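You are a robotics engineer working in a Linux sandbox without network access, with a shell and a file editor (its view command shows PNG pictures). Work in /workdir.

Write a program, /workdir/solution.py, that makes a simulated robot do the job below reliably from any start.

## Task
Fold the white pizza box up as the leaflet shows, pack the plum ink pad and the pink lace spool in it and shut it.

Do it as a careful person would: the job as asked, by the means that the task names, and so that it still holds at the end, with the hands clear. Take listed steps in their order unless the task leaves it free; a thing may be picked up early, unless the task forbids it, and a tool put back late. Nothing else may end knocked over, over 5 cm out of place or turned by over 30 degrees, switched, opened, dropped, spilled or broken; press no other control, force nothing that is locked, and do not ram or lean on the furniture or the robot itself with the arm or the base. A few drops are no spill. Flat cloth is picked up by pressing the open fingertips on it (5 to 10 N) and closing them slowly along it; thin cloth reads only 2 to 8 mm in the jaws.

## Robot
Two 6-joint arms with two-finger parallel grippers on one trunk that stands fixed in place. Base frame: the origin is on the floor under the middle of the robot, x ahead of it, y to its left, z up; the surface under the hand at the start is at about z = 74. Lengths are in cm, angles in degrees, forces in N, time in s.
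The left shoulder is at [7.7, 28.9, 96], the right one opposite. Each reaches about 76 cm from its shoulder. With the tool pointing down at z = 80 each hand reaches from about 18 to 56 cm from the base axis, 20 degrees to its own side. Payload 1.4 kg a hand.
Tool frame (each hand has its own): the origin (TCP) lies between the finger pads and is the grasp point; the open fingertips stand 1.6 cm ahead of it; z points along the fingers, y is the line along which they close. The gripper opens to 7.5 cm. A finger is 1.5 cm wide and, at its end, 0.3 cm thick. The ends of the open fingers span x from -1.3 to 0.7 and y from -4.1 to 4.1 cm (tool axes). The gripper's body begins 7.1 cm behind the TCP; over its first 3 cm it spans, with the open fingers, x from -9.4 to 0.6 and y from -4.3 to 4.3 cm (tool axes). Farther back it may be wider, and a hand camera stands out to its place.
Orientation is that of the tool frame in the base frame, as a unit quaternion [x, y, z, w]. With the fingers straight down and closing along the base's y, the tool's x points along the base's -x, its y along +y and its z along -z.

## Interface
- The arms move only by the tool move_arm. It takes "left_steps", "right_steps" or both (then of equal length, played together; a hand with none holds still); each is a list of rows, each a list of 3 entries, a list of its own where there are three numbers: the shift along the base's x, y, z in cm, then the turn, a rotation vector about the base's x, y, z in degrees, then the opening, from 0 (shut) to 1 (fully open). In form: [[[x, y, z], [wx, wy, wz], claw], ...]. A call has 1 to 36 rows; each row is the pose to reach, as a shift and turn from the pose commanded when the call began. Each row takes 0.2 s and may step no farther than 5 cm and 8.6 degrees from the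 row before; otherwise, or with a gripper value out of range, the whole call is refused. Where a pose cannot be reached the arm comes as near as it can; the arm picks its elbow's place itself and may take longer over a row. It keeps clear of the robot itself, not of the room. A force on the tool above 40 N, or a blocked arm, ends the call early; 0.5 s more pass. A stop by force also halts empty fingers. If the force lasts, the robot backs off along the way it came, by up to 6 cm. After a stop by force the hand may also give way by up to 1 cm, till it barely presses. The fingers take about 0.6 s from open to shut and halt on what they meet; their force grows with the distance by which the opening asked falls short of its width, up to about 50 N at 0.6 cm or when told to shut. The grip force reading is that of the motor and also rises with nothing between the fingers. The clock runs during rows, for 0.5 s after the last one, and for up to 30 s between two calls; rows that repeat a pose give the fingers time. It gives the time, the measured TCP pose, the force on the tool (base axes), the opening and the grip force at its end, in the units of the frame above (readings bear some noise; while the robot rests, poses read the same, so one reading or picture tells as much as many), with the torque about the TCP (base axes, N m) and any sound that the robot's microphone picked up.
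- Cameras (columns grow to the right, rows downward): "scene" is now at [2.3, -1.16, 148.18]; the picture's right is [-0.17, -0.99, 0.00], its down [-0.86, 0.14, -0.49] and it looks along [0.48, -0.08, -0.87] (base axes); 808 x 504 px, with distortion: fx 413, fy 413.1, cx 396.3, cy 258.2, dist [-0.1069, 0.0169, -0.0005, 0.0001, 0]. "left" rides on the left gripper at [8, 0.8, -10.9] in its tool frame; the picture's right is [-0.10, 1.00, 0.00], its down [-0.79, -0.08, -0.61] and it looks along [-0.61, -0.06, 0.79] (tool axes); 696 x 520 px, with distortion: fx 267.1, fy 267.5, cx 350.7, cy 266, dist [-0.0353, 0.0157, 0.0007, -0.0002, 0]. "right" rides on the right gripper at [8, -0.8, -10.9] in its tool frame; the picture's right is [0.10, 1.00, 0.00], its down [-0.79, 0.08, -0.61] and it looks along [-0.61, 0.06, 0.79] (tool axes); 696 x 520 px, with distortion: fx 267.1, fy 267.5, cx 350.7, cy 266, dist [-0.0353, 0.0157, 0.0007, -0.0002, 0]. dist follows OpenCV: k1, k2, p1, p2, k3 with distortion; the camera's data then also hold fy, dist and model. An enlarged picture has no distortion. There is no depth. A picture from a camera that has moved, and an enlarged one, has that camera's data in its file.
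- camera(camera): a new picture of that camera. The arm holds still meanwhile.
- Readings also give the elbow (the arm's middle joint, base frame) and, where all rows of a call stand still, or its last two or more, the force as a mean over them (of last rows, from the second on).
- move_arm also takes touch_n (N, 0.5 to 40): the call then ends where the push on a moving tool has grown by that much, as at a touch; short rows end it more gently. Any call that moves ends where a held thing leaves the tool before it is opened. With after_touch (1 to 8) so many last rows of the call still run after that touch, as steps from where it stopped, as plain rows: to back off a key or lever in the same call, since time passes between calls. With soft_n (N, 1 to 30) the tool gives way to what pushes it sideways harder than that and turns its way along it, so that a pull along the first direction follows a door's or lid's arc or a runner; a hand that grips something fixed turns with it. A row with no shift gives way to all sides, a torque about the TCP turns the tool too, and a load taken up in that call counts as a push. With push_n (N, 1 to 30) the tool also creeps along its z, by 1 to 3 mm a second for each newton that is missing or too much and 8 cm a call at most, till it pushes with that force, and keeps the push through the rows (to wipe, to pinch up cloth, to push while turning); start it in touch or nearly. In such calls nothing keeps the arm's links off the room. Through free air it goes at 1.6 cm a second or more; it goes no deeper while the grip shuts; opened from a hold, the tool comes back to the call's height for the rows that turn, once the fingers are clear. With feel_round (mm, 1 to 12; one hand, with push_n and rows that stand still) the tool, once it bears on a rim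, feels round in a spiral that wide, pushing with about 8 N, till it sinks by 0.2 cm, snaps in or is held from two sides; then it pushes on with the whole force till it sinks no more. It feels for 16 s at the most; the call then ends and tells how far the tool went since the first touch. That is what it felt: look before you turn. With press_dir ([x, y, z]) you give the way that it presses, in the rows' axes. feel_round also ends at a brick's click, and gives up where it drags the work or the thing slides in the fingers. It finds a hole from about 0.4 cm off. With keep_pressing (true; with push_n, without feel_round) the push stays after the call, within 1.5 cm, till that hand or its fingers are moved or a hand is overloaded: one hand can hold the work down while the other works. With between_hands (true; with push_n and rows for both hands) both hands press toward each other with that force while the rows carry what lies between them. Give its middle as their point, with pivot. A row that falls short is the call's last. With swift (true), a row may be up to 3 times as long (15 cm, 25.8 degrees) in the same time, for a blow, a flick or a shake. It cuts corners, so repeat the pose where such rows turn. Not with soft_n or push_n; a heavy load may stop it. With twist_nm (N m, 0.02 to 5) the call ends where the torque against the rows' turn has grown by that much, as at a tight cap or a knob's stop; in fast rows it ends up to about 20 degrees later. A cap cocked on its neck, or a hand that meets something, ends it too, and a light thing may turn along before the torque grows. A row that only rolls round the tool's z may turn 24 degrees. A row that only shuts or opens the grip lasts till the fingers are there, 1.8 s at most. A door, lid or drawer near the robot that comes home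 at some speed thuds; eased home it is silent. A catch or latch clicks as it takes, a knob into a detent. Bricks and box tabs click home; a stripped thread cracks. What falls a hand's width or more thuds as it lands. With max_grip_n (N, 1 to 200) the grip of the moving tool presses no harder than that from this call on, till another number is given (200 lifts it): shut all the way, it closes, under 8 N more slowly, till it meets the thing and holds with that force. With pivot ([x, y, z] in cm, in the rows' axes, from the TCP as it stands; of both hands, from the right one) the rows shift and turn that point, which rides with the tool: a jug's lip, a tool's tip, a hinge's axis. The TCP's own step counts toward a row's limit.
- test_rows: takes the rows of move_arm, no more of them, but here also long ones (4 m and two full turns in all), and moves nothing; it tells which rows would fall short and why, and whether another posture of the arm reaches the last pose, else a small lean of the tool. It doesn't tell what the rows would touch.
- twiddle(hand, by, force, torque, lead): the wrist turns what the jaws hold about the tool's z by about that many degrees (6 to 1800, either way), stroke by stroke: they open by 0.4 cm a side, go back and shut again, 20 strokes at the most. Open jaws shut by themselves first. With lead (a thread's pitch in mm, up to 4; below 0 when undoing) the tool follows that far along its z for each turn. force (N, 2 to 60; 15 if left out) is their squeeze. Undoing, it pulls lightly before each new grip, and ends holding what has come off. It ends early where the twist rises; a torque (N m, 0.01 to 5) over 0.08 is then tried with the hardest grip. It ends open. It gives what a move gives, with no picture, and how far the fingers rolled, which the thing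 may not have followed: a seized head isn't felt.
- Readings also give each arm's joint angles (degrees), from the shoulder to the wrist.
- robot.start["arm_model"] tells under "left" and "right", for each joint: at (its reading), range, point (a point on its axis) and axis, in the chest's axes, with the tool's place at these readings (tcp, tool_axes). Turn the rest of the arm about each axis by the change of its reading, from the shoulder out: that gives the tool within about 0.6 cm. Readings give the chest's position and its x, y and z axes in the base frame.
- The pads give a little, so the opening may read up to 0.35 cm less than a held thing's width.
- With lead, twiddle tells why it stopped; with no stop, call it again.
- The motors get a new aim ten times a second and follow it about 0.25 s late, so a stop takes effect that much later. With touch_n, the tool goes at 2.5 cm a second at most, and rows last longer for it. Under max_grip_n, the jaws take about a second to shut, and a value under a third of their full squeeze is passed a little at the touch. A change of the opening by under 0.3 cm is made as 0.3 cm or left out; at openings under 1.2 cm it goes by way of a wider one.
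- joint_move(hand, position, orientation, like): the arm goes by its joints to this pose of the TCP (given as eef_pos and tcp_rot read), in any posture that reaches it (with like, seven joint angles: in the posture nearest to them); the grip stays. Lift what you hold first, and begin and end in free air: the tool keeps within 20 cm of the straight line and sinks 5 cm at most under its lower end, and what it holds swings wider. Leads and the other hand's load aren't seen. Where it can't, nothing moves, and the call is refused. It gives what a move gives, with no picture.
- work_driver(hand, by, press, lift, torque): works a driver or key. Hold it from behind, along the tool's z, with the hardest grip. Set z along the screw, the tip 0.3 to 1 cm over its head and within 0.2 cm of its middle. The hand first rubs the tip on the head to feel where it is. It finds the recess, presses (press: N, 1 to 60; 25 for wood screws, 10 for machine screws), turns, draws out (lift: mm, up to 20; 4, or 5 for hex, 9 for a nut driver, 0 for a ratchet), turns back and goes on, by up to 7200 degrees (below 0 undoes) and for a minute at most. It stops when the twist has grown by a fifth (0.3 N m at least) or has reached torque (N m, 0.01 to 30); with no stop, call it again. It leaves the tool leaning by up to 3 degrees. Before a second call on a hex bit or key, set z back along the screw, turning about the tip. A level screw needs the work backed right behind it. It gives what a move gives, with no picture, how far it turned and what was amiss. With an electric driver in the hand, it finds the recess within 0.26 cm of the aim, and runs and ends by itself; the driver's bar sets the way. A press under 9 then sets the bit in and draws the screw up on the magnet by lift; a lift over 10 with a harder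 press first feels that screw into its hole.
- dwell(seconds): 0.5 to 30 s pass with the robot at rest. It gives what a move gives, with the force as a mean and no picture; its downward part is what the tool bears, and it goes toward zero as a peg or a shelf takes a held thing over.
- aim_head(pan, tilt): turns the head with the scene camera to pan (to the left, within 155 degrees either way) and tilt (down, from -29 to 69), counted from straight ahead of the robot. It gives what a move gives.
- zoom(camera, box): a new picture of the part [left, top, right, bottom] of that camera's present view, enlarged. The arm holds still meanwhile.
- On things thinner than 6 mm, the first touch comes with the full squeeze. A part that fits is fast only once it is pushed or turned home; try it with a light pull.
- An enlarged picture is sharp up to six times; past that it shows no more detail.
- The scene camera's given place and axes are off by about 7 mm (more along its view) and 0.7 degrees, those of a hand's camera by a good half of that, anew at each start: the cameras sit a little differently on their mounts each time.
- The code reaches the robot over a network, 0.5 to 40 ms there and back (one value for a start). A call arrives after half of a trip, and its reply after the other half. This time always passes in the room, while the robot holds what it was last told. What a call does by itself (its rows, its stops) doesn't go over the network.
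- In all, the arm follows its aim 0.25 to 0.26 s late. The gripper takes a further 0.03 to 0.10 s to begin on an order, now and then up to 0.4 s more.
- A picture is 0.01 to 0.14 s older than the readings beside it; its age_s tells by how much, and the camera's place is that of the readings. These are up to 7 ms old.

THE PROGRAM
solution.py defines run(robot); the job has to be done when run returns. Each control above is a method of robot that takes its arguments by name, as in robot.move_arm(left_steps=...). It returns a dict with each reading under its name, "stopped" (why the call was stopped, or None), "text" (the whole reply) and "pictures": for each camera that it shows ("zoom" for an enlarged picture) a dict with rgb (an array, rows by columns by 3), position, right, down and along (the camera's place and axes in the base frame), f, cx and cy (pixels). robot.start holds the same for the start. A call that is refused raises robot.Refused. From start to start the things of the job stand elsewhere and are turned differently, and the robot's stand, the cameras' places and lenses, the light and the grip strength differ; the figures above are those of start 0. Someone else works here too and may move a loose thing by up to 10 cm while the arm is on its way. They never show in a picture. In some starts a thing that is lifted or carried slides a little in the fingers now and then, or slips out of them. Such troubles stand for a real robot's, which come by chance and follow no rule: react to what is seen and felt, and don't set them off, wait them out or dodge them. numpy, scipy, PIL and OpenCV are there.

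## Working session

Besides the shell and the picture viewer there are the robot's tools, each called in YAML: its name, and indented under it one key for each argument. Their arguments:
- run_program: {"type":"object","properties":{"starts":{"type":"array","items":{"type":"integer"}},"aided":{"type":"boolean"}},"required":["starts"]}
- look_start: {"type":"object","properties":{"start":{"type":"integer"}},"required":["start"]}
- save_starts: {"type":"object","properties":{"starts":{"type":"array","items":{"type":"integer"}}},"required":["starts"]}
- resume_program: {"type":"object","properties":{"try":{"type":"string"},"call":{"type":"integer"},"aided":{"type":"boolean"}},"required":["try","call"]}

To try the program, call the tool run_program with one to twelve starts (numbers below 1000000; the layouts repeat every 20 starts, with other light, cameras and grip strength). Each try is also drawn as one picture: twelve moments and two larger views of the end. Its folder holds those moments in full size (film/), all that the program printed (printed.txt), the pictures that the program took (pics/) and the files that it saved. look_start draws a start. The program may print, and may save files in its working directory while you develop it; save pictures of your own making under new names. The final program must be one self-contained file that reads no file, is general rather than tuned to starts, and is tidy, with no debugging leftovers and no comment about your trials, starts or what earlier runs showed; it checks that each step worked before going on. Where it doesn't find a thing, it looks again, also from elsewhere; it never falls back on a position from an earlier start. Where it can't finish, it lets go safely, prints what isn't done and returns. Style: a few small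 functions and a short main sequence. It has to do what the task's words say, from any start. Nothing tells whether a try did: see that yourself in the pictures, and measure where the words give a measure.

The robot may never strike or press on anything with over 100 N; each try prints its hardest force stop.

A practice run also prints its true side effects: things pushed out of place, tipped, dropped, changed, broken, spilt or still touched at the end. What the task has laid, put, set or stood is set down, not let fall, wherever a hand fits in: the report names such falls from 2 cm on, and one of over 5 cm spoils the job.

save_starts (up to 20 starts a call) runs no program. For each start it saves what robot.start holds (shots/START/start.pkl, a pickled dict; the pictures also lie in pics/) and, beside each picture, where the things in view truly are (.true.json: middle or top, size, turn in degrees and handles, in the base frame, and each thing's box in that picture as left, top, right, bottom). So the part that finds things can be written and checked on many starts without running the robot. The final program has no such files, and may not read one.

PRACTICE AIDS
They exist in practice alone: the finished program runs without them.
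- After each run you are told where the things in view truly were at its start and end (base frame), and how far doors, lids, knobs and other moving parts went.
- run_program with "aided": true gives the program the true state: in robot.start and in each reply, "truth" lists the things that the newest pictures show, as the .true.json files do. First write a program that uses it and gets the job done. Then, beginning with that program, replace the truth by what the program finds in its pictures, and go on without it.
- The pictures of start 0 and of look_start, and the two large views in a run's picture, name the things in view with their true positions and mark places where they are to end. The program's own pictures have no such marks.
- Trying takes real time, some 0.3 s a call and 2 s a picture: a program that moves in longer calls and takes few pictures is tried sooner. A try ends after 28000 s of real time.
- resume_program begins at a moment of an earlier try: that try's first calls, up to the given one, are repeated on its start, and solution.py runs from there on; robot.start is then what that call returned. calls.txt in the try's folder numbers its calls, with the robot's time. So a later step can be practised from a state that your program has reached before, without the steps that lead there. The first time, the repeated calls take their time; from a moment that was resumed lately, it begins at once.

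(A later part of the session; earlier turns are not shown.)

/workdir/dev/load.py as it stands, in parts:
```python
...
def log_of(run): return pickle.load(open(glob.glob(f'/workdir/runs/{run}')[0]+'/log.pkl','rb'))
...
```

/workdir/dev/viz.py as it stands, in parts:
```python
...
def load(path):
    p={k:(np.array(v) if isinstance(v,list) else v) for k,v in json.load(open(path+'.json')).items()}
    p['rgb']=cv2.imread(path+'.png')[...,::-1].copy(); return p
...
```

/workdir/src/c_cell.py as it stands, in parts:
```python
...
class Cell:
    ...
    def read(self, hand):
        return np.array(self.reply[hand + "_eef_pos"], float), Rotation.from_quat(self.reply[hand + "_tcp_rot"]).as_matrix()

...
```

resume_program:
  try: "069_start22"
  call: 361
  aided: true

```text
start 22: the program ran to its end; ended at 770 s after 29 calls; force stops 0; side effects: none; picture: runs/070_start22/film.png
truly, at the start (base frame, cm): white pizza box middle [30.9, -10.5, 74.1], turned 155.0 degrees; plum ink pad middle [36.0, 17.7, 74.8], turned -82.0 degrees; white pizza box inside top [30.8, -10.7, 74.3], turned 155.0 degrees; pink lace spool middle [31.5, -50.4, 74.9], turned -100.0 degrees; white pizza box right front ear middle [25.3, 3.6, 74.1], turned to -0.0 degrees (shut 90.0, open 0.0); white pizza box left lid wing middle [31.4, -33.3, 74.1], turned to 0.0 degrees (shut 90.0, open 0.0); white pizza box front wall middle [35.2, -1.2, 74.1], turned to -0.0 degrees (shut 90.0, open 0.0); white pizza box wall top middle [36.4, 1.3, 74.1], turned to -0.0 degrees (shut 90.0, open 0.0); white pizza box right side middle [20.8, -5.9, 74.1], turned to 0.0 degrees (shut 90.0, open 0.0); white pizza box inner wall middle [37.5, 3.8, 74.1], turned to 0.0 degrees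 (shut 90.0, open 0.0); white pizza box lid middle [22.4, -28.8, 74.1], turned to -0.0 degrees (shut 90.0, open 0.0); white pizza box left back ear middle [36.5, -24.5, 74.1], turned to 0.0 degrees (shut 90.0, open 0.0); white pizza box lid flap middle [18.4, -37.3, 74.1], turned to 0.0 degrees (shut 90.0, open 0.0); white pizza box back wall middle [26.5, -19.9, 74.1], turned to -0.0 degrees (shut 90.0, open 0.0); white pizza box left front ear middle [45.3, -5.7, 74.1], turned to -0.0 degrees (shut 90.0, open 0.0); white pizza box right back ear middle [16.5, -15.2, 74.1], turned to 0.0 degrees (shut 90.0, open 0.0)
truly, at the end (base frame, cm): white pizza box middle [36.4, 2.3, 74.1], turned 175.0 degrees; plum ink pad middle [34.1, 34.5, 74.8], turned -89.0 degrees; white pizza box inside top [36.4, 2.1, 74.3], turned 175.0 degrees; pink lace spool middle [31.5, -50.4, 74.9], turned -100.0 degrees; white pizza box lid flap middle [33.9, -27.1, 74.2], turned to 0.1 degrees (shut 90.0, open 0.0); pink t-shirt middle [51.5, 40.7, 76.2], its own corners (two of the hem, then the upper outer ends) [[53.8, 35.6, 74.3], [50.9, 41.1, 74.2], [57.7, 43.9, 74.1], [40.0, 36.3, 74.1]], the middle of its top edge [48.0, 45.2, 74.2], 22% lying open; white pizza box lid middle [34.7, -17.8, 74.1], turned to -0.0 degrees (shut 90.0, open 0.0); white pizza box right lid wing middle [24.7, -17.2, 74.2], turned to 0.1 degrees (shut 90.0, open 0.0); white pizza box left lid wing middle [44.7, -18.9, 74.2], turned to 0.1 degrees (shut 90.0, open 0.0); white pizza box wall top middle [37.1, 9.9, 79.1], turned to 72.7 degrees (shut 90.0, open 0.0); white pizza box right front ear middle [31.3, 10.4, 76.6], turned to 89.6 degrees (shut 90.0, open 0.0); white pizza box front wall middle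 [37.1, 10.2, 76.6], turned to 89.7 degrees (shut 90.0, open 0.0); white pizza box inner wall middle [37.1, 9.5, 76.8], turned to 106.1 degrees (shut 90.0, open 0.0); kit box leaflet middle [63.6, -23.6, 87.3], turned -78.0 degrees; white pizza box back wall middle [35.6, -8.0, 74.1], turned to 0.0 degrees (shut 90.0, open 0.0); white pizza box right back ear middle [29.8, -5.0, 76.6], turned to 83.5 degrees (shut 90.0, open 0.0)
truly, parts that move: white pizza box right front ear turns from 90 (shut) to 0 (open) degrees: -0 at the start, -0 to 102.7 on the way, 89.6 at the end; white pizza box left lid wing turns from 90 (shut) to 0 (open) degrees: 0 at the start, 0 to 0.1 on the way, 0.1 at the end; white pizza box front wall turns from 90 (shut) to 0 (open) degrees: -0 at the start, -0 to 91.2 on the way, 89.7 at the end; white pizza box wall top turns from 90 (shut) to 0 (open) degrees: -0 at the start, -0.1 to 89 on the way, 72.7 at the end; white pizza box right side turns from 90 (shut) to 0 (open) degrees: 0 at the start, 0 to 89.2 on the way, 88.9 at the end; white pizza box inner wall turns from 90 (shut) to 0 (open) degrees: 0 at the start, 0 to 108.8 on the way, 106.1 at the end; white pizza box lid turns from 90 (shut) to 0 (open) degrees: -0 at the start, -0 to -0 on the way, -0 at the end; white pizza box left back ear turns from 90 (shut) to 0 (open) degrees: 0 at the start, 0 to 83.9 on the way, 83.8 at the end
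=34 inner=20
#363 look [36.2 2.9 -4.2] [-0.5 0.5 -0.2] fit 0.94
#364 hold_down<roll_front<once R[-1.27 -4.41 2.66]|4 w0.0 [36.8 2.4 -4. 0. ]
#365 touch<hold_down<roll_front R[-1.32 -4.46 1.81]|3 w0.0 [36.8 2.4 -4. 0. ]
#366 touch<hold_down<roll_front R[-1.3 -4.28 1.75]|5 w0.0 [36.8 2.5 -4. 0. ]
#367 touch<hold_down<roll_front R[-1.19 -4.11 1.75]|6 w0.0 [36.9 2.7 -4. 0. ]
touch right -0.08
#368 hold_down<roll_front<once R[-1.44 -4.32 1.44]|8 w0.0 [36.9 2.6 -4. 0. ]
#369 roll_front<once L[-4.74 11.52 7.16]|2 w7.5 [36.9 2.6 -4. 0. ]
#370 roll_front<once L[-4.72 7.2 8.51]|12 w7.5 [36.7 2.4 -3. 0. ] ffe=102 nfe=102 front=91
#371 roll_front<once L[-4.73 8.15 7.13]|6 w3.6 [36.6 2.3 -2. 0. ]
#372 roll_front<once L[-4.83 6.09 4.34]|11 w3.1 [36.6 2.3 -2. 0. ] ffe=93 nfe=93 top=60 inner=79
#373 roll_front<once L[-5.06 6.21 3.76]|12 w3.1 [36.6 2.3 -2. 0. ] top=61 inner=84
#374 roll_front<once L[-5.07 6.37 3.65]|18 w2.7 [36.6 2.2 -2. 0. ] inner=88
#375 roll_front<once L[-5.26 6.85 3.67]|5 w2.4 [36.5 2.3 -3. 0. ] far=89 near=89 ffe=90 nfe=90 front=88 top=86 inner=71
#375 roll_front<once STOP stopped in row 3 (left hand): the held thing left the tool; the commanded pose is now the measured one []
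#376 roll_front<once L[-5.18 6.61 3.24]|24 w2.4 R[-1.59 -4.6 1.3 ]|21 w0.0 [36.5 2.3 -3. 0. ] front=90 top=89 inner=67
#377 roll_front<once L[-5.09 6.59 3.46]|11 w2.4 [36.5 2.3 -3. 0. ]
#378 roll_front<once L[-5.08 6.85 3.49]|7 w1.9 [36.5 2.3 -3. 0. ] top=84 inner=79
#379 roll_front<once L[-4.97 7.01 3.52]|8 w1.7 [36.5 2.3 -4. 0. ] top=77 inner=89
#380 roll_front<once L[-5.06 7.61 3.7 ]|1 w0.9 [36.5 2.3 -5. 0. ] top=72 inner=108
#380 roll_front<once STOP stopped in row 3 (left hand): the held thing left the tool; the commanded pose is now the measured one []
#381 roll_front<once L[-4.92 7.41 3.62]|5 w0.9 R[-1.57 -4.47 1.32]|20 w0.0 [36.4 2.3 -5. 0. ]
#382 roll_front<once L[-4.92 7.45 3.61]|6 w0.9 [36.4 2.3 -5. 0. ]
#383 roll_front<once L[-4.63 6.21 14.62]|3 w6.0 [36.5 2.3 -5. 0. ] inner=106
#384 park<stop_holding<roll_fro [36.5 2.3 -5. 0. ]
#386 stop_holding<roll_front<on R[-1.66 -4.51 2.05]|3 w0.0 [36.4 2.3 -5. 0. ]
#387 stop_holding<roll_front<on R[-1.71 -4.64 9.95]|3 w0.0 [36.4 2.3 -5. 0. ]
#388 park<stop_holding<roll_fro [36.4 2.3 -5. 0. ]
#390 look [35.7 2.9 -4.2] [-0.7 0.6 0.8] fit 0.96 front=90/90 top=26/73 inner=83/106 far=85 near=91
== lock the inner wall #361-390 at [36. 3. -4.] front=90/90 top=26/73 inner=83/106
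MARK lock the inner wall 390
ENDED: 
calls 390 real 91s
```

```bash
cd /workdir && grep -n -i "heard\|click" runs/070*/trace.txt | cut -c1-200; python3 - <<'E'
exec(open('/workdir/dev/load.py').read())
log,_=log_of('070_start22')
for n,ctl,wh,aim,r in log:
    if 378<=n<=383: print(n,r['left_width'],r['left_grip_force'],[l for l in r['text'].split('\n') if not l.startswith(('left_','right_','chest','t:','truth'))][:6], {k:v for k,v in r.items() if 'sound' in k or 'heard' in k})
print([(t['name'],t.get('centre'),t.get('pivot'),t.get('now')) for t in log[-1][4]['truth'] if 'wall' in t['name']])
E
sed -n 1,12p runs/041*/printed.txt | cut -c1-200; ls runs/070*/pics
```

```text
378 1.92 11.9 ["left joints allow a turn about the tool's z of: [140.0, -100.0]", 'head pan, tilt: [4.9, 63.0]'] {}
379 1.66 32.0 ["left joints allow a turn about the tool's z of: [140.0, -100.0]", 'head pan, tilt: [4.9, 63.0]'] {}
380 0.86 57.5 ["left joints allow a turn about the tool's z of: [140.0, -100.0]", 'head pan, tilt: [4.9, 63.0]', 'stopped in row 3 (left hand): the held thing left the tool; the commanded pose is now the measured one'] {}
381 0.86 57.8 ["left joints allow a turn about the tool's z of: [140.0, -100.0]", "right joints allow a turn about the tool's z of: [100.0, -140.0]", 'head pan, tilt: [4.9, 63.0]'] {}
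382 0.88 25.3 ["left joints allow a turn about the tool's z of: [140.0, -100.0]", 'head pan, tilt: [4.9, 63.0]'] {}
383 5.98 0.0 ["left joints allow a turn about the tool's z of: [130.0, -110.0]", 'head pan, tilt: [4.9, 63.0]'] {}
[('white pizza box wall top', [37.1, 9.9, 79.1], [37.1, 10.2, 79.0], 72.7), ('white pizza box front wall', [37.1, 10.2, 76.6], [37.1, 10.2, 74.1], 89.7), ('white pizza box inner wall', [37.1, 9.5, 76.8], [37.1, 9.6, 79.2], 106.1), ('white pizza box back wall', [35.6, -8.0, 74.1], [35.8, -5.6, 74.1], 0.0)]
STOPPED stopped in row 3 (left hand): the held thing left the tool; the commanded pose is now the measured one []
o=1.7 grip=0.5#107 L[-1.65 6.84 1.26] f[0. 0. 0.]|1 w1.7 box[-0.1 0.5 -0. ] -1 t0 far=89 near=89 fFe=90 nFe=90 fBe=82 nBe=83 front=90 top=78 inner=101
o=1.3 grip=0.0#108 L[-1.6 7.27 1.04] f[-0.1 -0. 1.2]|2 w1.3 box[-0.1 0.5 -0. ] -1 t0 
SOUND heard: click, click
o=0.9 grip=5.9#109 L[-1.57 7.6 1.04] f[-0.1 -0.4 1.1]|3 w0.9 box[-0.1 0.5 0.1] -1 t0 top=80
o=0.55 grip=38.5#110 L[-1.57 7.61 1.05] f[-0.1 -0.4 0.9]|2 w0.9 box[-0.1 0.5 0.1] -1 t0 
t: 318.0
left_eef_pos: [38.63, 13.33, 77.84]
left_tcp_rot: [-0.001, 0.981, -0.041, 0.189]
left_wrist_force: [-1.2, 1.3, 0.6]
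left_mean force: [-1.57, 1.28, -0.03]
left_moment: [-0.1, 0.04, 0.08]
420_zoom.json
420_zoom.png
422_zoom.json
422_zoom.png
450_zoom.json
450_zoom.png
```

```bash
cd /workdir; wc -l src/*.py; cat src/a_geometry.py; cat dev/x2.py; cat dev/b.py
```

```text
  247 src/a_geometry.py
  260 src/b_seeing.py
  258 src/c_cell.py
   73 src/d_survey.py
  355 src/e_folding.py
  110 src/f_packing.py
  120 src/g_main.py
 1423 total
"""Folds a flat pizza box blank, packs an ink pad and a lace spool in it and shuts it.

Lengths are in cm, angles in degrees, forces in N. The box frame has its origin under the middle
of the box's floor, u away from the robot, v toward the front wall (the robot's left) and w up.
"""
import copy
import math
import re
from collections import namedtuple
from contextlib import suppress
from functools import partial

import cv2
import numpy as np
from scipy.ndimage import map_coordinates
from scipy.optimize import least_squares
from scipy.spatial.transform import Rotation

TABLE = 74.0
CARD = 0.28
X, Y, UP = np.eye(3)


class Unfinished(Exception):
    """A step of the job cannot be done."""


# ---------------------------------------------------------------- geometry

def cs(angle):
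    return math.cos(math.radians(angle)), math.sin(math.radians(angle))


def unit(vector):
    return np.asarray(vector, float) / np.linalg.norm(vector)


def turn(vector):
    """Rotation matrix of a rotation vector in degrees."""
    return cv2.Rodrigues(np.radians(np.asarray(vector, float)))[0]


def turn_of(R):
    skew = np.array([R[2, 1] - R[1, 2], R[0, 2] - R[2, 0], R[1, 0] - R[0, 1]]) / 2
    sine = math.hypot(*skew)
    return skew * math.degrees(math.atan2(sine, (np.trace(R) - 1) / 2)) / max(sine, 1e-12)


def box_at(x, y, yaw):
    """The box frame of a box that lies at this place on the table."""
    return np.array([x, y, TABLE]), turn(yaw * UP)


def place_of(box):
    return np.array([box[0][0], box[0][1], math.degrees(math.atan2(box[1][1, 0], box[1][0, 0]))])


def cut_pattern():
    """The blank's panels: name -> (parent, point on the crease, crease axis, outline lying flat)."""
    def mirrored(half):
        return half + [(-u, v) for u, v in half[::-1]]

    panels = {
        "floor": (None, (0, 0), X, mirrored([(8.65, -7.9), (8.65, 7.9)])),
        "front": ("floor", (0, 7.9), X, mirrored([(8.75, 7.9), (8.75, 12.72)])),
        "top": ("front", (0, 12.72), X, mirrored([(8.38, 12.72), (8.35, 13.4)])),
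        "inner": ("top", (0, 13.4), X, mirrored([(8.35, 13.4), (8.08, 17.95), (6.5, 17.95), (6.3, 18.25),
                                                 (3.2, 18.25), (3.0, 17.95)])),
        "back": ("floor", (0, -7.9), -X, mirrored([(8.65, -12.7), (8.65, -7.9)])),
        "lid": ("back", (0, -12.7), -X, mirrored([(8.22, -27.47), (8.22, -12.7)])),
        "flap": ("lid", (0, -27.5), -X, mirrored([(6.55, -31.38), (7.7, -27.5)])),
    }
    wall = [(8.65, -7.58), (13.45, -7.58), (13.45, 7.58), (8.65, 7.58)]
    front_ear = [(8.95, 7.58), (13.25, 7.58), (13.25, 11.6), (12.3, 13.53), (8.95, 13.53)]
    back_ear = [(8.95, -13.03), (12.27, -13.03), (13.25, -11.1), (13.25, -7.58), (8.95, -7.58)]
    wing = [(8.22, -26.62), (12.15, -25.2), (12.15, -17.6), (11.0, -15.4), (9.8, -14.0), (8.9, -13.4), (8.22, -13.3)]
    for s, side in SIDE.items():
        for name, parent, point, axis, outline in (
                (side, "floor", (s * 8.65, 0), -s * Y, wall),
                (side + " front ear", side, (0, 7.58), X, front_ear),
                (side + " back ear", side, (0, -7.58), -X, back_ear),
                (side + " wing", "lid", (s * 8.2, 0), -s * Y, wing)):
            panels[name] = (parent, point, axis, [(s * u, v) for u, v in outline][::s])
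    return panels


SIDE = {1: "far", -1: "near"}
PANELS = cut_pattern()


def folded(angles):
    """Rotation and shift that take each flat panel to its place in the box frame."""
    placed = {None: (np.eye(3), CARD / 2 * UP)}
    for name, (parent, point, axis, _) in PANELS.items():
        R, p = turn(axis * angles.get(name, 0.0)), np.array([*point, 0.0])
        placed[name] = (placed[parent][0] @ R, placed[parent][0] @ (p - R @ p) + placed[parent][1])
    del placed[None]
    return placed


def corners(box, angles):
    points = [np.array(PANELS[name][3]) @ R[:, :2].T + t for name, (R, t) in folded(angles).items()]
    return np.vstack(points) @ box[1].T + box[0]


# ---------------------------------------------------------------- the arms

HANDS = ("left", "right")
SIGN = {"left": 1, "right": -1}
OTHER = {"left": "right", "right": "left"}
DOWN = np.diag([-1.0, 1.0, -1.0])
LIMITS = np.array([[-148, 173], [-88, 118], [22, 169], [-88, 88], [2, 178], [-118, 118]], float)
WRIST_TO_TCP = np.array([4.4, 0.0, 16.63])
TIP = np.array([0.62, 0.0, 1.52])                    # a fingertip's corner on the camera's side
HEEL = np.array([-1.0, 0.0, 1.52])                   # its other corner
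PALM = np.array([-9.4, 0.0, -6.0])                   # the edge of the plate that the fingers stand on
SERVO = np.array([330, 345, 360, 14, 12, 10])        # N m / rad; this give shows in the readings
FLEX = np.array([1600, 2100, 1100, 105, 115, 100])   # N m / rad; this give does not
OPEN = 7.5

# Spheres (frame, x, y, z, radius); the frames are the tool's, the wrist's and the forearm's.
ARM_SPHERES = np.array([
    [0, -0.6, 1.3, 2.7, 1.1], [0, -4.7, -2.8, -3.3, 0.7], [0, -8.0, 5.5, -6.4, 0.8], [0, -7.8, -3.2, -8.3, 1.6],
    [0, -3.0, 3.5, -6.5, 0.8], [0, -1.3, -3.0, -6.2, 0.2], [0, 9.0, 0.9, -11.5, 0.9], [0, -3.6, -1.8, -13.6, 1.8],
    [1, 7.7, 3.4, -1.7, 0.6], [1, 0.2, 0.2, 0.0, 4.3], [1, 5.0, 0.2, 0.6, 4.4], [2, 0.6, 2.4, 0.4, 3.6],
    [2, 0.1, -1.2, -1.1, 4.5], [2, -4.9, 0.4, -1.8, 4.2], [2, -13.5, 0.2, -1.2, 3.9]])
HAND_SPHERES = np.array([
    [0, -0.6, 0.4, -0.4, 2.1], [0, 0.2, -1.3, -3.5, 1.2], [0, -7.3, -0.2, -5.6, 3.0], [0, -7.8, -2.7, -8.1, 2.3],
    [0, -0.7, 3.3, -7.0, 1.8], [0, 0.1, -3.0, -6.7, 1.3], [0, 8.7, 0.8, -12.0, 2.0], [0, -4.4, -0.2, -11.5, 3.3],
    [0, -5.1, 0.1, -14.9, 3.6], [1, 0.1, -0.3, 0.6, 4.0], [2, 0.0, 0.0, 0.0, 4.0]])
FINGER_SPHERES = np.array([[0, 0, 0, 1.0, 0.5], [0, -1.2, 0.3, -1.5, 1.3], [0, -1, 0.9, -4.5, 1.6], [0, -7, 0.9, -4.5, 1.6]])
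TRUNK_CORNER = np.array([15.8, 85.6])                # x and z of the trunk's front top edge

Links = namedtuple("Links", "p R frames points axes")


def links(hand, q):
    """Forward kinematics."""
    s = SIGN[hand]
    foot, base = np.array([6, 30 * s, 96.0]), turn(-s * q[0] * UP)
    fore, pitch = base @ turn((q[1] + q[2] - 90) * Y), base @ turn((q[1] + q[2] + q[3] - 180) * Y)
    shoulder = foot + 2 * base[:, 0]
    elbow = shoulder + base @ turn(q[1] * Y) @ [0, 0, 26.4]
    knuckle = elbow + fore @ [24.5, 0, 6.0]
    wrist = knuckle - 7.4 * pitch[:, 2]
    yawed = pitch @ turn(s * (q[4] - 90) * X)
    R = yawed @ turn(s * q[5] * UP) @ DOWN
    p = wrist + R @ WRIST_TO_TCP
    return Links(p, R, ((p, R), (wrist, pitch), (knuckle, fore)), (foot, shoulder, elbow, knuckle, wrist, wrist),
                 (-s * UP, base[:, 1], base[:, 1], base[:, 1], s * pitch[:, 0], s * yawed[:, 2]))


def joints(hand, p, R):
    """Inverse kinematics; beyond its reach the arm is stretched out."""
    s = SIGN[hand]
    w = p - R @ WRIST_TO_TCP - [6, 30 * s, 96]
    heading = math.degrees(math.atan2(w[1], w[0]))
    M = turn(-heading * UP) @ R @ DOWN
    pitch = math.atan2(M[0, 2], M[2, 2])
    r, z = math.hypot(w[0], w[1]) - 2 + 7.4 * math.sin(pitch), w[2] + 7.4 * math.cos(pitch)
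    upper, lower = 26.4, math.hypot(24.5, 6)
    d = min(max(math.hypot(r, z), 2.0), upper + lower - 1e-6)
    shoulder = math.atan2(r, z) - math.acos((upper**2 + d**2 - lower**2) / (2 * upper * d))
    elbow = math.pi - math.acos((upper**2 + lower**2 - d**2) / (2 * upper * lower)) + math.atan2(6, 24.5)
    return np.degrees([-s * math.radians(heading), shoulder, elbow, pitch + math.pi - shoulder - elbow,
                       math.pi / 2 - s * math.asin(np.clip(M[1, 2], -1, 1)), s * math.atan2(M[1, 0], M[1, 1])])


def torques(hand, q, tip, force):
    """Joint torques that press the tool's point tip on something with this force."""
    arm = links(hand, q)
    return np.cross(arm.axes, arm.p + arm.R @ tip - np.array(arm.points)) @ force / 100


def spheres(table, frames):
    return np.array([frames[int(row[0])][0] + frames[int(row[0])][1] @ row[1:4] for row in table]), table[:, 4]


def gap_between(a, b):
    return (np.linalg.norm(a[0][:, None] - b[0], axis=2) - a[1][:, None] - b[1]).min()


def attitude(azimuth, lean=0.0, tilt=0.0):
    """Tool pointing down with its camera toward azimuth, leaning that way and tilted sideways."""
    return turn(azimuth * UP) @ turn(tilt * X) @ turn(lean * Y) @ np.diag([1.0, -1.0, -1.0])


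def facing(azimuth, lean, tilt, toward):
    """Attitude with the gripper's body tilted toward a direction, and the finger on that side."""
    finger = int(np.sign(attitude(azimuth)[:, 1] @ toward))
    return attitude(azimuth, lean, finger * tilt), finger


class ArmModel:
    """Where the tool and its camera truly are, for a pose as the motors read it.

    The parameters are the foot's shift (3) and lean (2), the joints' offsets (6) and sag (4)
    and the camera's shift (3) and turn (3) on its mount.
    """
    MEAN = np.r_[np.zeros(4), -1.2, np.zeros(6), 0.25, 0.55, 0.9, -0.5, np.zeros(6)]
    SPREAD = np.r_[2, 2, 2, 0.7, 0.9, 2, 2, 2, 4, 3, 3, 0.15, 0.2, 0.2, 0.3, 0.35, 0.35, 0.35, 0.4, 0.4, 0.4]

    def __init__(self, hand):
        self.hand, self.x = hand, self.MEAN.copy()

    def tool(self, q, x=None):
        x = self.x if x is None else x
        wrist = -cs(q[1] + q[2] + q[3] - 180)[1]
        elbow = 0.7 * cs(q[1] + q[2] - 104)[0] + 0.3 * wrist
        sag = x[11:15] * [cs(q[1])[1] + elbow, elbow, wrist, cs(q[4] - 90)[1]]
        arm = links(self.hand, q + x[5:11] + np.r_[0, sag, 0])
        foot, lean = np.array([6, 30 * SIGN[self.hand], 92.0]), turn([x[3], x[4], 0])
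        return foot + x[:3] + lean @ (arm.p - foot), lean @ arm.R

    def order(self, way):
        """The pose to command so that the tool truly gets to this way point and presses as asked."""
        p, R = way.p, way.R
        for _ in range(3):
            got_p, got_R = self.tool(joints(self.hand, p, R))
            p, R = p + way.p - got_p, way.R @ got_R.T @ R
        q = joints(self.hand, p, R)
        give = np.degrees(torques(self.hand, q, way.tip, way.force) * (1 / SERVO + 1 / FLEX)) if way.force.any() else 0
        return links(self.hand, q + give)[:2]

    def mounted(self, cam, read, tool, x):
        p, R = read[1].T @ (cam.p - read[0]) + x[15:18], turn(x[18:]) @ read[1].T @ cam.R
        return cam.at(tool[0] + tool[1] @ p, tool[1] @ R)

    def camera(self, cam, read):
        return self.mounted(cam, read, self.tool(joints(self.hand, *read)), self.x)

    def learn(self, fingertips, views):
        """Fits the model to sights of the hand's own fingertips and of the flat blank."""
        def residuals(z):
            x = self.MEAN + z * self.SPREAD
            out = [z]
            for cam, read, points, pixels in fingertips:
                out.append((self.mounted(cam, read, (np.zeros(3), np.eye(3)), x).pixels(points) - pixels).ravel() / 0.5)
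            for cam, read, q, seen, centre, weight in views:
                now = self.mounted(cam, read, self.tool(q, x), x)
                R = now.R @ seen.R.T
                out.append(weight @ np.r_[now.p - centre - R @ (seen.p - centre), turn_of(R)])
            return np.concatenate(out)

        result = least_squares(residuals, (self.x - self.MEAN) / self.SPREAD, loss="soft_l1", f_scale=2.5, max_nfev=8)
        self.x = self.MEAN + result.x * self.SPREAD
        return result.fun[len(self.x):]
def experiment(cell):
    DBG.verbose = 2; DBG.until = "lock"
    global _achieve
    def once(cell, step, shift):
        step.act(cell, attempt=0)
    _achieve = once
    do_job(cell)
#!/usr/bin/env python3
"""b.py exp.py [rundir tag]: src + dev layer + experiment -> solution.py"""
import sys,glob,pickle,base64,zlib
src=''.join(open(f).read() for f in sorted(glob.glob('/workdir/src/*.py')))+open('/workdir/dev/debug.py').read()
state=None
if len(sys.argv)>2:
    blob=pickle.load(open(glob.glob(f'/workdir/runs/{sys.argv[2]}')[0]+'/marks.pkl','rb'))[sys.argv[3]]
    state=base64.b64encode(blob); print('resume call',pickle.loads(zlib.decompress(blob))['calls'],len(state))
src+=f'STATE={state!r}\n'+open('/workdir/dev/'+sys.argv[1]).read()
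compile(src,'solution.py','exec'); open('/workdir/solution.py','w').write(src)
```

```bash
cd /workdir; cat src/c_cell.py
```

```text
# ---------------------------------------------------------------- the robot and what it knows

Way = namedtuple("Way", "p R opening tip force")
WORLD = box_at(0, 0, 0)
ROOMY_PLACES = np.array([[40.0, 6.0, 0.0], [40.0, 14.0, -16.0]])


class Stopped(Exception):
    """A move did not end as planned; the step has to be begun anew."""


def way_in(frame, point, R, opening=0.0, finger=0, force=(0, 0, 0), part=TIP):
    """A way point: a finger's tip (0: the middle between both) at this point, pressing with this force."""
    tip, R = part + finger * opening / 2 * Y, frame[1] @ R
    return Way(frame[0] + frame[1] @ point - R @ tip, R, opening, tip, frame[1] @ force)


def in_step(ways):
    """Pairs up the hands' way points; a hand that has run out of them stays at its last."""
    count = max(map(len, ways.values()))
    return [{hand: own[min(i, len(own) - 1)] for hand, own in ways.items()} for i in range(count)]


def parked(hand):
    return way_in(WORLD, (30, 42 * SIGN[hand], 22), attitude(140 * SIGN[hand]), OPEN)


class Cell:
    def __init__(self, robot):
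        self.robot, self.reply = robot, robot.start
        self.model = {hand: ArmModel(hand) for hand in HANDS}
        self.aim = {hand: self.read(hand) for hand in HANDS}
        self.opening, self.unsure = dict.fromkeys(HANDS, OPEN), set(HANDS)
        self.box, self.angles = box_at(*ROOMY_PLACES[0]), dict.fromkeys(PANELS, 0.0)
        self.eye, self.obstacles, self.distances, self.table_edge = None, np.zeros(GRID.shape[:2], np.uint8), None, 0.0
        self.bare, self.items, self.pinching = None, {}, False

    def call(self, control, **arguments):
        try:
            self.reply = {**self.reply, **getattr(self.robot, control)(**arguments)}
        except self.robot.Refused as why:
            raise Stopped(why) from why
        return self.reply

    def wait(self, seconds):
        self.call("dwell", seconds=seconds)

    def read(self, hand):
        return np.array(self.reply[hand + "_eef_pos"], float), Rotation.from_quat(self.reply[hand + "_tcp_rot"]).as_matrix()

    def width(self, hand):
        return self.reply[hand + "_width"]

    def feel(self, hand, tip):
        """Where this point of the tool truly is and the force that it exerts, from the joints' give."""
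        q = joints(hand, *self.read(hand))
        give = joints(hand, *self.aim[hand]) - q
        p, R = self.model[hand].tool(q - give * SERVO / FLEX)
        weight = np.array([1, 1, 1, 7, 7, 7])
        return p + R @ tip, np.linalg.lstsq(torques(hand, q, tip, np.eye(3)) * weight[:, None], weight * SERVO * np.radians(give), rcond=None)[0]

    def way(self, *arguments, **options):
        return way_in(self.box, *arguments, **options)

    def swing(self, hand, way):
        """Way points that take the hand to this one by an even turn of its joints."""
        model = self.model[hand]
        start, end = joints(hand, *self.aim[hand]), joints(hand, *model.order(way))
        stops = np.linspace(start, end, int(abs(end - start).max() / 7) + 2)[1:-1]
        return [Way(*model.tool(q), way.opening, TIP, np.zeros(3)) for q in stops] + [way]

    def move(self, ways, cm=3.0, deg=7.5, **options):
        """Takes each hand through its way points, at most cm and deg a row."""
        goals = [{hand: (*self.model[hand].order(way), way.opening) for hand, way in stage.items()} for stage in in_step(ways)]
        for _ in range(12):
            rows = self.rows_through(goals, cm, deg)
            goals = self.play(rows[:36], options) + rows[36:]
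            if not goals:
                return
        raise Stopped("the move does not come to an end")

    def rows_through(self, goals, cm, deg):
        rows, last = [], dict(self.aim)
        for goal in goals:
            legs = {hand: (p - last[hand][0], turn_of(R @ last[hand][1].T)) for hand, (p, R, _) in goal.items()}
            count = max(1, *(math.ceil(max(np.linalg.norm(shift) / cm, np.linalg.norm(spin) / deg) - 1e-3) for shift, spin in legs.values()))
            rows += [{hand: (last[hand][0] + shift * i / count, turn(spin * i / count) @ last[hand][1], goal[hand][2])
                      for hand, (shift, spin) in legs.items()} for i in range(1, count + 1)]
            last.update(goal)
        return rows

    def play(self, rows, options):
        """One call of move_arm. Returns the rows that are left if it ended because card slid out of the jaws."""
        steps = {hand + "_steps": [[(row[hand][0] - self.aim[hand][0]).tolist(), turn_of(row[hand][1] @ self.aim[hand][1].T).tolist(),
                                    min(row[hand][2] / OPEN, 1.0)] for row in rows] for hand in rows[0]}
        reply = self.call("move_arm", **steps, **options)
        for hand, (p, R, opening) in rows[-1].items():
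            self.aim[hand], self.opening[hand] = (p, R), opening
        meant = {hand: (*self.aim[hand], self.opening[hand]) for hand in HANDS}
        short = [hand for hand in HANDS if hand + " hand out of reach" in reply["text"]]
        for hand in HANDS if reply["stopped"] else short:
            self.aim[hand] = self.read(hand)
            self.unsure.add(hand)
        if reply["stopped"] and "left the tool" in reply["stopped"]:
            row = re.search(r"row (\d+)", reply["stopped"])
            return [{**meant, **rest} for rest in rows[min(int(row[1]) if row else 36, len(rows)) - 1:]]
        if reply["stopped"] or short:
            raise Stopped(reply["stopped"] or "out of reach")
        return []

    def go(self, hand, ways, **options):
        self.move({hand: ways}, **options)

    def park(self, *hands):
        """Takes the hands aside. After a stop only a move by the joints makes the commanded pose known again."""
        self.move({hand: self.swing(hand, parked(hand)) for hand in hands}, cm=4.5, deg=8.4)
        for hand in sorted(self.unsure & set(hands)):
            p, R = self.aim[hand]
            with suppress(Stopped):
                self.call("joint_move", hand=hand, position=p.tolist(), orientation=Rotation.from_matrix(R).as_quat().tolist())
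                self.unsure.remove(hand)

    def touch(self, hand, way):
        """Lowers the fingertip on to the surface at this way point and corrects the arm's height by it."""
        in_air = np.clip(self.feel(hand, way.tip)[1][2], -4, 0)
        for depth in np.arange(0, 1.7, 0.2):
            self.go(hand, [way._replace(p=way.p - depth * UP)] * 2, cm=0.4)
            tip, force = self.feel(hand, way.tip)
            if force[2] < in_air - 6:
                self.model[hand].x[2] -= tip[2] - (way.p + way.R @ way.tip)[2]
                return
        raise Stopped("nothing under the fingertip")

    def picture(self, around, half=120):
        """An enlarged picture of these points from the head."""
        pixels = self.eye.pixels(around)
        size = np.array(self.eye.image.shape[1::-1])
        half = min(max(half, *((np.ptp(pixels, axis=0) / 2 + 18) * [1, 1.6])), 300) * np.array([1, 1 / 1.6])
        middle = np.clip((pixels.min(0) + pixels.max(0)) / 2, half, size - half)
        reply = self.call("zoom", camera="scene", box=[int(edge) for edge in (*(middle - half), *(middle + half))])
        return Camera(reply["pictures"]["zoom"]).at(self.eye.p, self.eye.R)

    def evidence(self, cam):
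        return card_evidence(cam, hidden_by_robot(cam, [links(hand, joints(hand, *self.read(hand))) for hand in HANDS]))

    def look(self, *free, **expected):
        """Measures the box's place and the named creases anew; returns how far the box has moved."""
        self.angles.update(expected)
        before = corners(self.box, self.angles)
        for _ in range(3):
            cam, place = self.picture(corners(self.box, self.angles)), place_of(self.box)
            rows, columns = np.array([(20, 90), (20, 170), (80, 90), (80, 170)]).T
            lift = cv2.getPerspectiveTransform(np.float32([columns, rows]).T.copy(), np.float32(cam.pixels(GRID[rows, columns])))
            backdrop = cv2.warpPerspective(self.obstacles, lift, cam.image.shape[1::-1])
            found, angles, fit = fit_box(cam, self.evidence(cam), backdrop, place, self.angles, [*free, *expected])
            self.box, self.angles = box_at(*found), {**self.angles, **angles}
            if fit > 0.85 and math.dist(found[:2], place[:2]) < 2:
                return np.linalg.norm(corners(self.box, self.angles)[:4] - before[:4], axis=1).max()
        raise Stopped("the box does not look as it should")

    def make_sure(self):
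        """Ends the step if the box is no longer where the hands are heading."""
        if self.look() > 1.5:
            raise Stopped("the box has been moved")

    def clearance(self, points):
        """How far each point is from the items on the table and from the leaflet, which leans back."""
        height = points[:, 2] - TABLE
        cells = (points[:, :2] - 0.45 * height[:, None] * [1, 0] - GRID[0, 0, :2]) / CELL
        gaps = [0.9 * map_coordinates(self.distances, cells.T, order=1, mode="nearest")]
        for item, place in self.items.values():
            beside = abs((points - [*place[:2], TABLE]) @ turn(place[2] * UP))[:, :2] - item.rim.max(0)[:2]
            gaps.append(np.maximum(beside.max(1), height - item.height))
        return np.min(gaps, axis=0)


class Rehearsal(Cell):
    """Takes down the poses of a step without moving, to judge where the box should lie for it."""

    def __init__(self, cell, act):
        self.__dict__.update(cell.__dict__, angles=dict(cell.angles), stages=[{}], shapes=[])
        self.look()
        act(self)

    def call(self, control, **arguments):
        return self.reply

    def swing(self, hand, way):
        return [way]

    def move(self, ways, **options):
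        stages = in_step(ways)
        for stage in stages:
            known = self.stages[-1]
            change = max(np.linalg.norm(way.p - known[hand].p) / 3 + np.linalg.norm(way.R - known[hand].R) / 0.5
                         + np.linalg.norm(way.force - known[hand].force) / 8 if hand in known else 9 for hand, way in stage.items())
            if change > (0.3 if stage is stages[-1] else 1):
                self.stages.append({**known, **stage})

    def park(self, *hands):
        self.stages.append({hand: way for hand, way in self.stages[-1].items() if hand not in hands})

    def touch(self, hand, way):
        self.go(hand, [way])

    def look(self, *free, **expected):
        self.angles.update(expected)
        self.shapes.append(rim_of(WORLD, self.angles) - WORLD[0])
        return 0.0

    def margins(self, place):
        """The room (about in cm) that the step has with the box at this place, by what limits it."""
        box = box_at(*place)
        R = box[1] @ self.box[1].T
        shape = np.vstack(self.shapes) @ box[1].T + box[0]
        found = {"table": [place[0] - 5.5 - self.table_edge + 1], "things": [self.clearance(shape).min()],
                 "joints": [], "trunk": [], "arms": [9]}
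        solids = {}
        for stage in self.stages:
            for hand, way in stage.items():
                if id(way) not in solids:
                    there = way._replace(p=box[0] + R @ (way.p - self.box[0]), R=R @ way.R, force=R @ way.force)
                    solids[id(way)] = self.judge(hand, there, found)
            if len(stage) == 2:
                left, right = (solids[id(way)] for way in stage.values())
                found["arms"] += [gap_between(left[0], right[0]), gap_between(left[1], right[1]) - 0.5]
        return {limit: min(values) for limit, values in found.items()}

    def judge(self, hand, way, found):
        q = joints(hand, *self.model[hand].order(way))
        told, true = links(hand, q).frames, links(hand, joints(hand, way.p, way.R)).frames
        fingers = np.vstack([(FINGER_SPHERES + [0, 0, way.opening / 2, 0, 0]) * [1, 1, side, 1, 1] for side in (1, -1)])
        if way.force[2] < -7.5:
            found["table"].append(way.p[0] - self.table_edge + 1)
        found["joints"].append((np.minimum(q - LIMITS[:, 0], LIMITS[:, 1] - q) / [3, 3, 7, 3, 3, 3]).min())
        for frames in (told, true):
            centres, radii = spheres(HAND_SPHERES, frames)
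            beyond = centres[:, ::2] - TRUNK_CORNER
            found["trunk"].append((np.hypot(*np.maximum(beyond, 0).T) + np.minimum(beyond.max(1), 0) - radii).min() - 0.5)
        centres, radii = spheres(np.vstack([HAND_SPHERES[2:], fingers]), true)
        found["things"].append((self.clearance(centres) - radii).min())
        return spheres(ARM_SPHERES, told), spheres(np.vstack([ARM_SPHERES, fingers]), true)

    def best_place(self):
        """Where the box lies now if there is room enough, else the nearest place with more of it."""
        here = place_of(self.box)

        def merit(place):
            room = np.array(list(self.margins(place).values()))
            return -np.log(np.exp(-2 * room).sum() + math.exp(-4)) / 2 - 0.02 * np.linalg.norm((place - here) * [1, 1, 0.3]) - (place[2] / 50) ** 4

        staying = merit(here)
        if staying > 1.2:
            return here
        place, best = climb(merit, max(here, *ROOMY_PLACES, key=merit), np.diag([1, 1.5, 3.5]), (3, 1.5, 0.7))
        return place if best > staying + 0.25 else here
```

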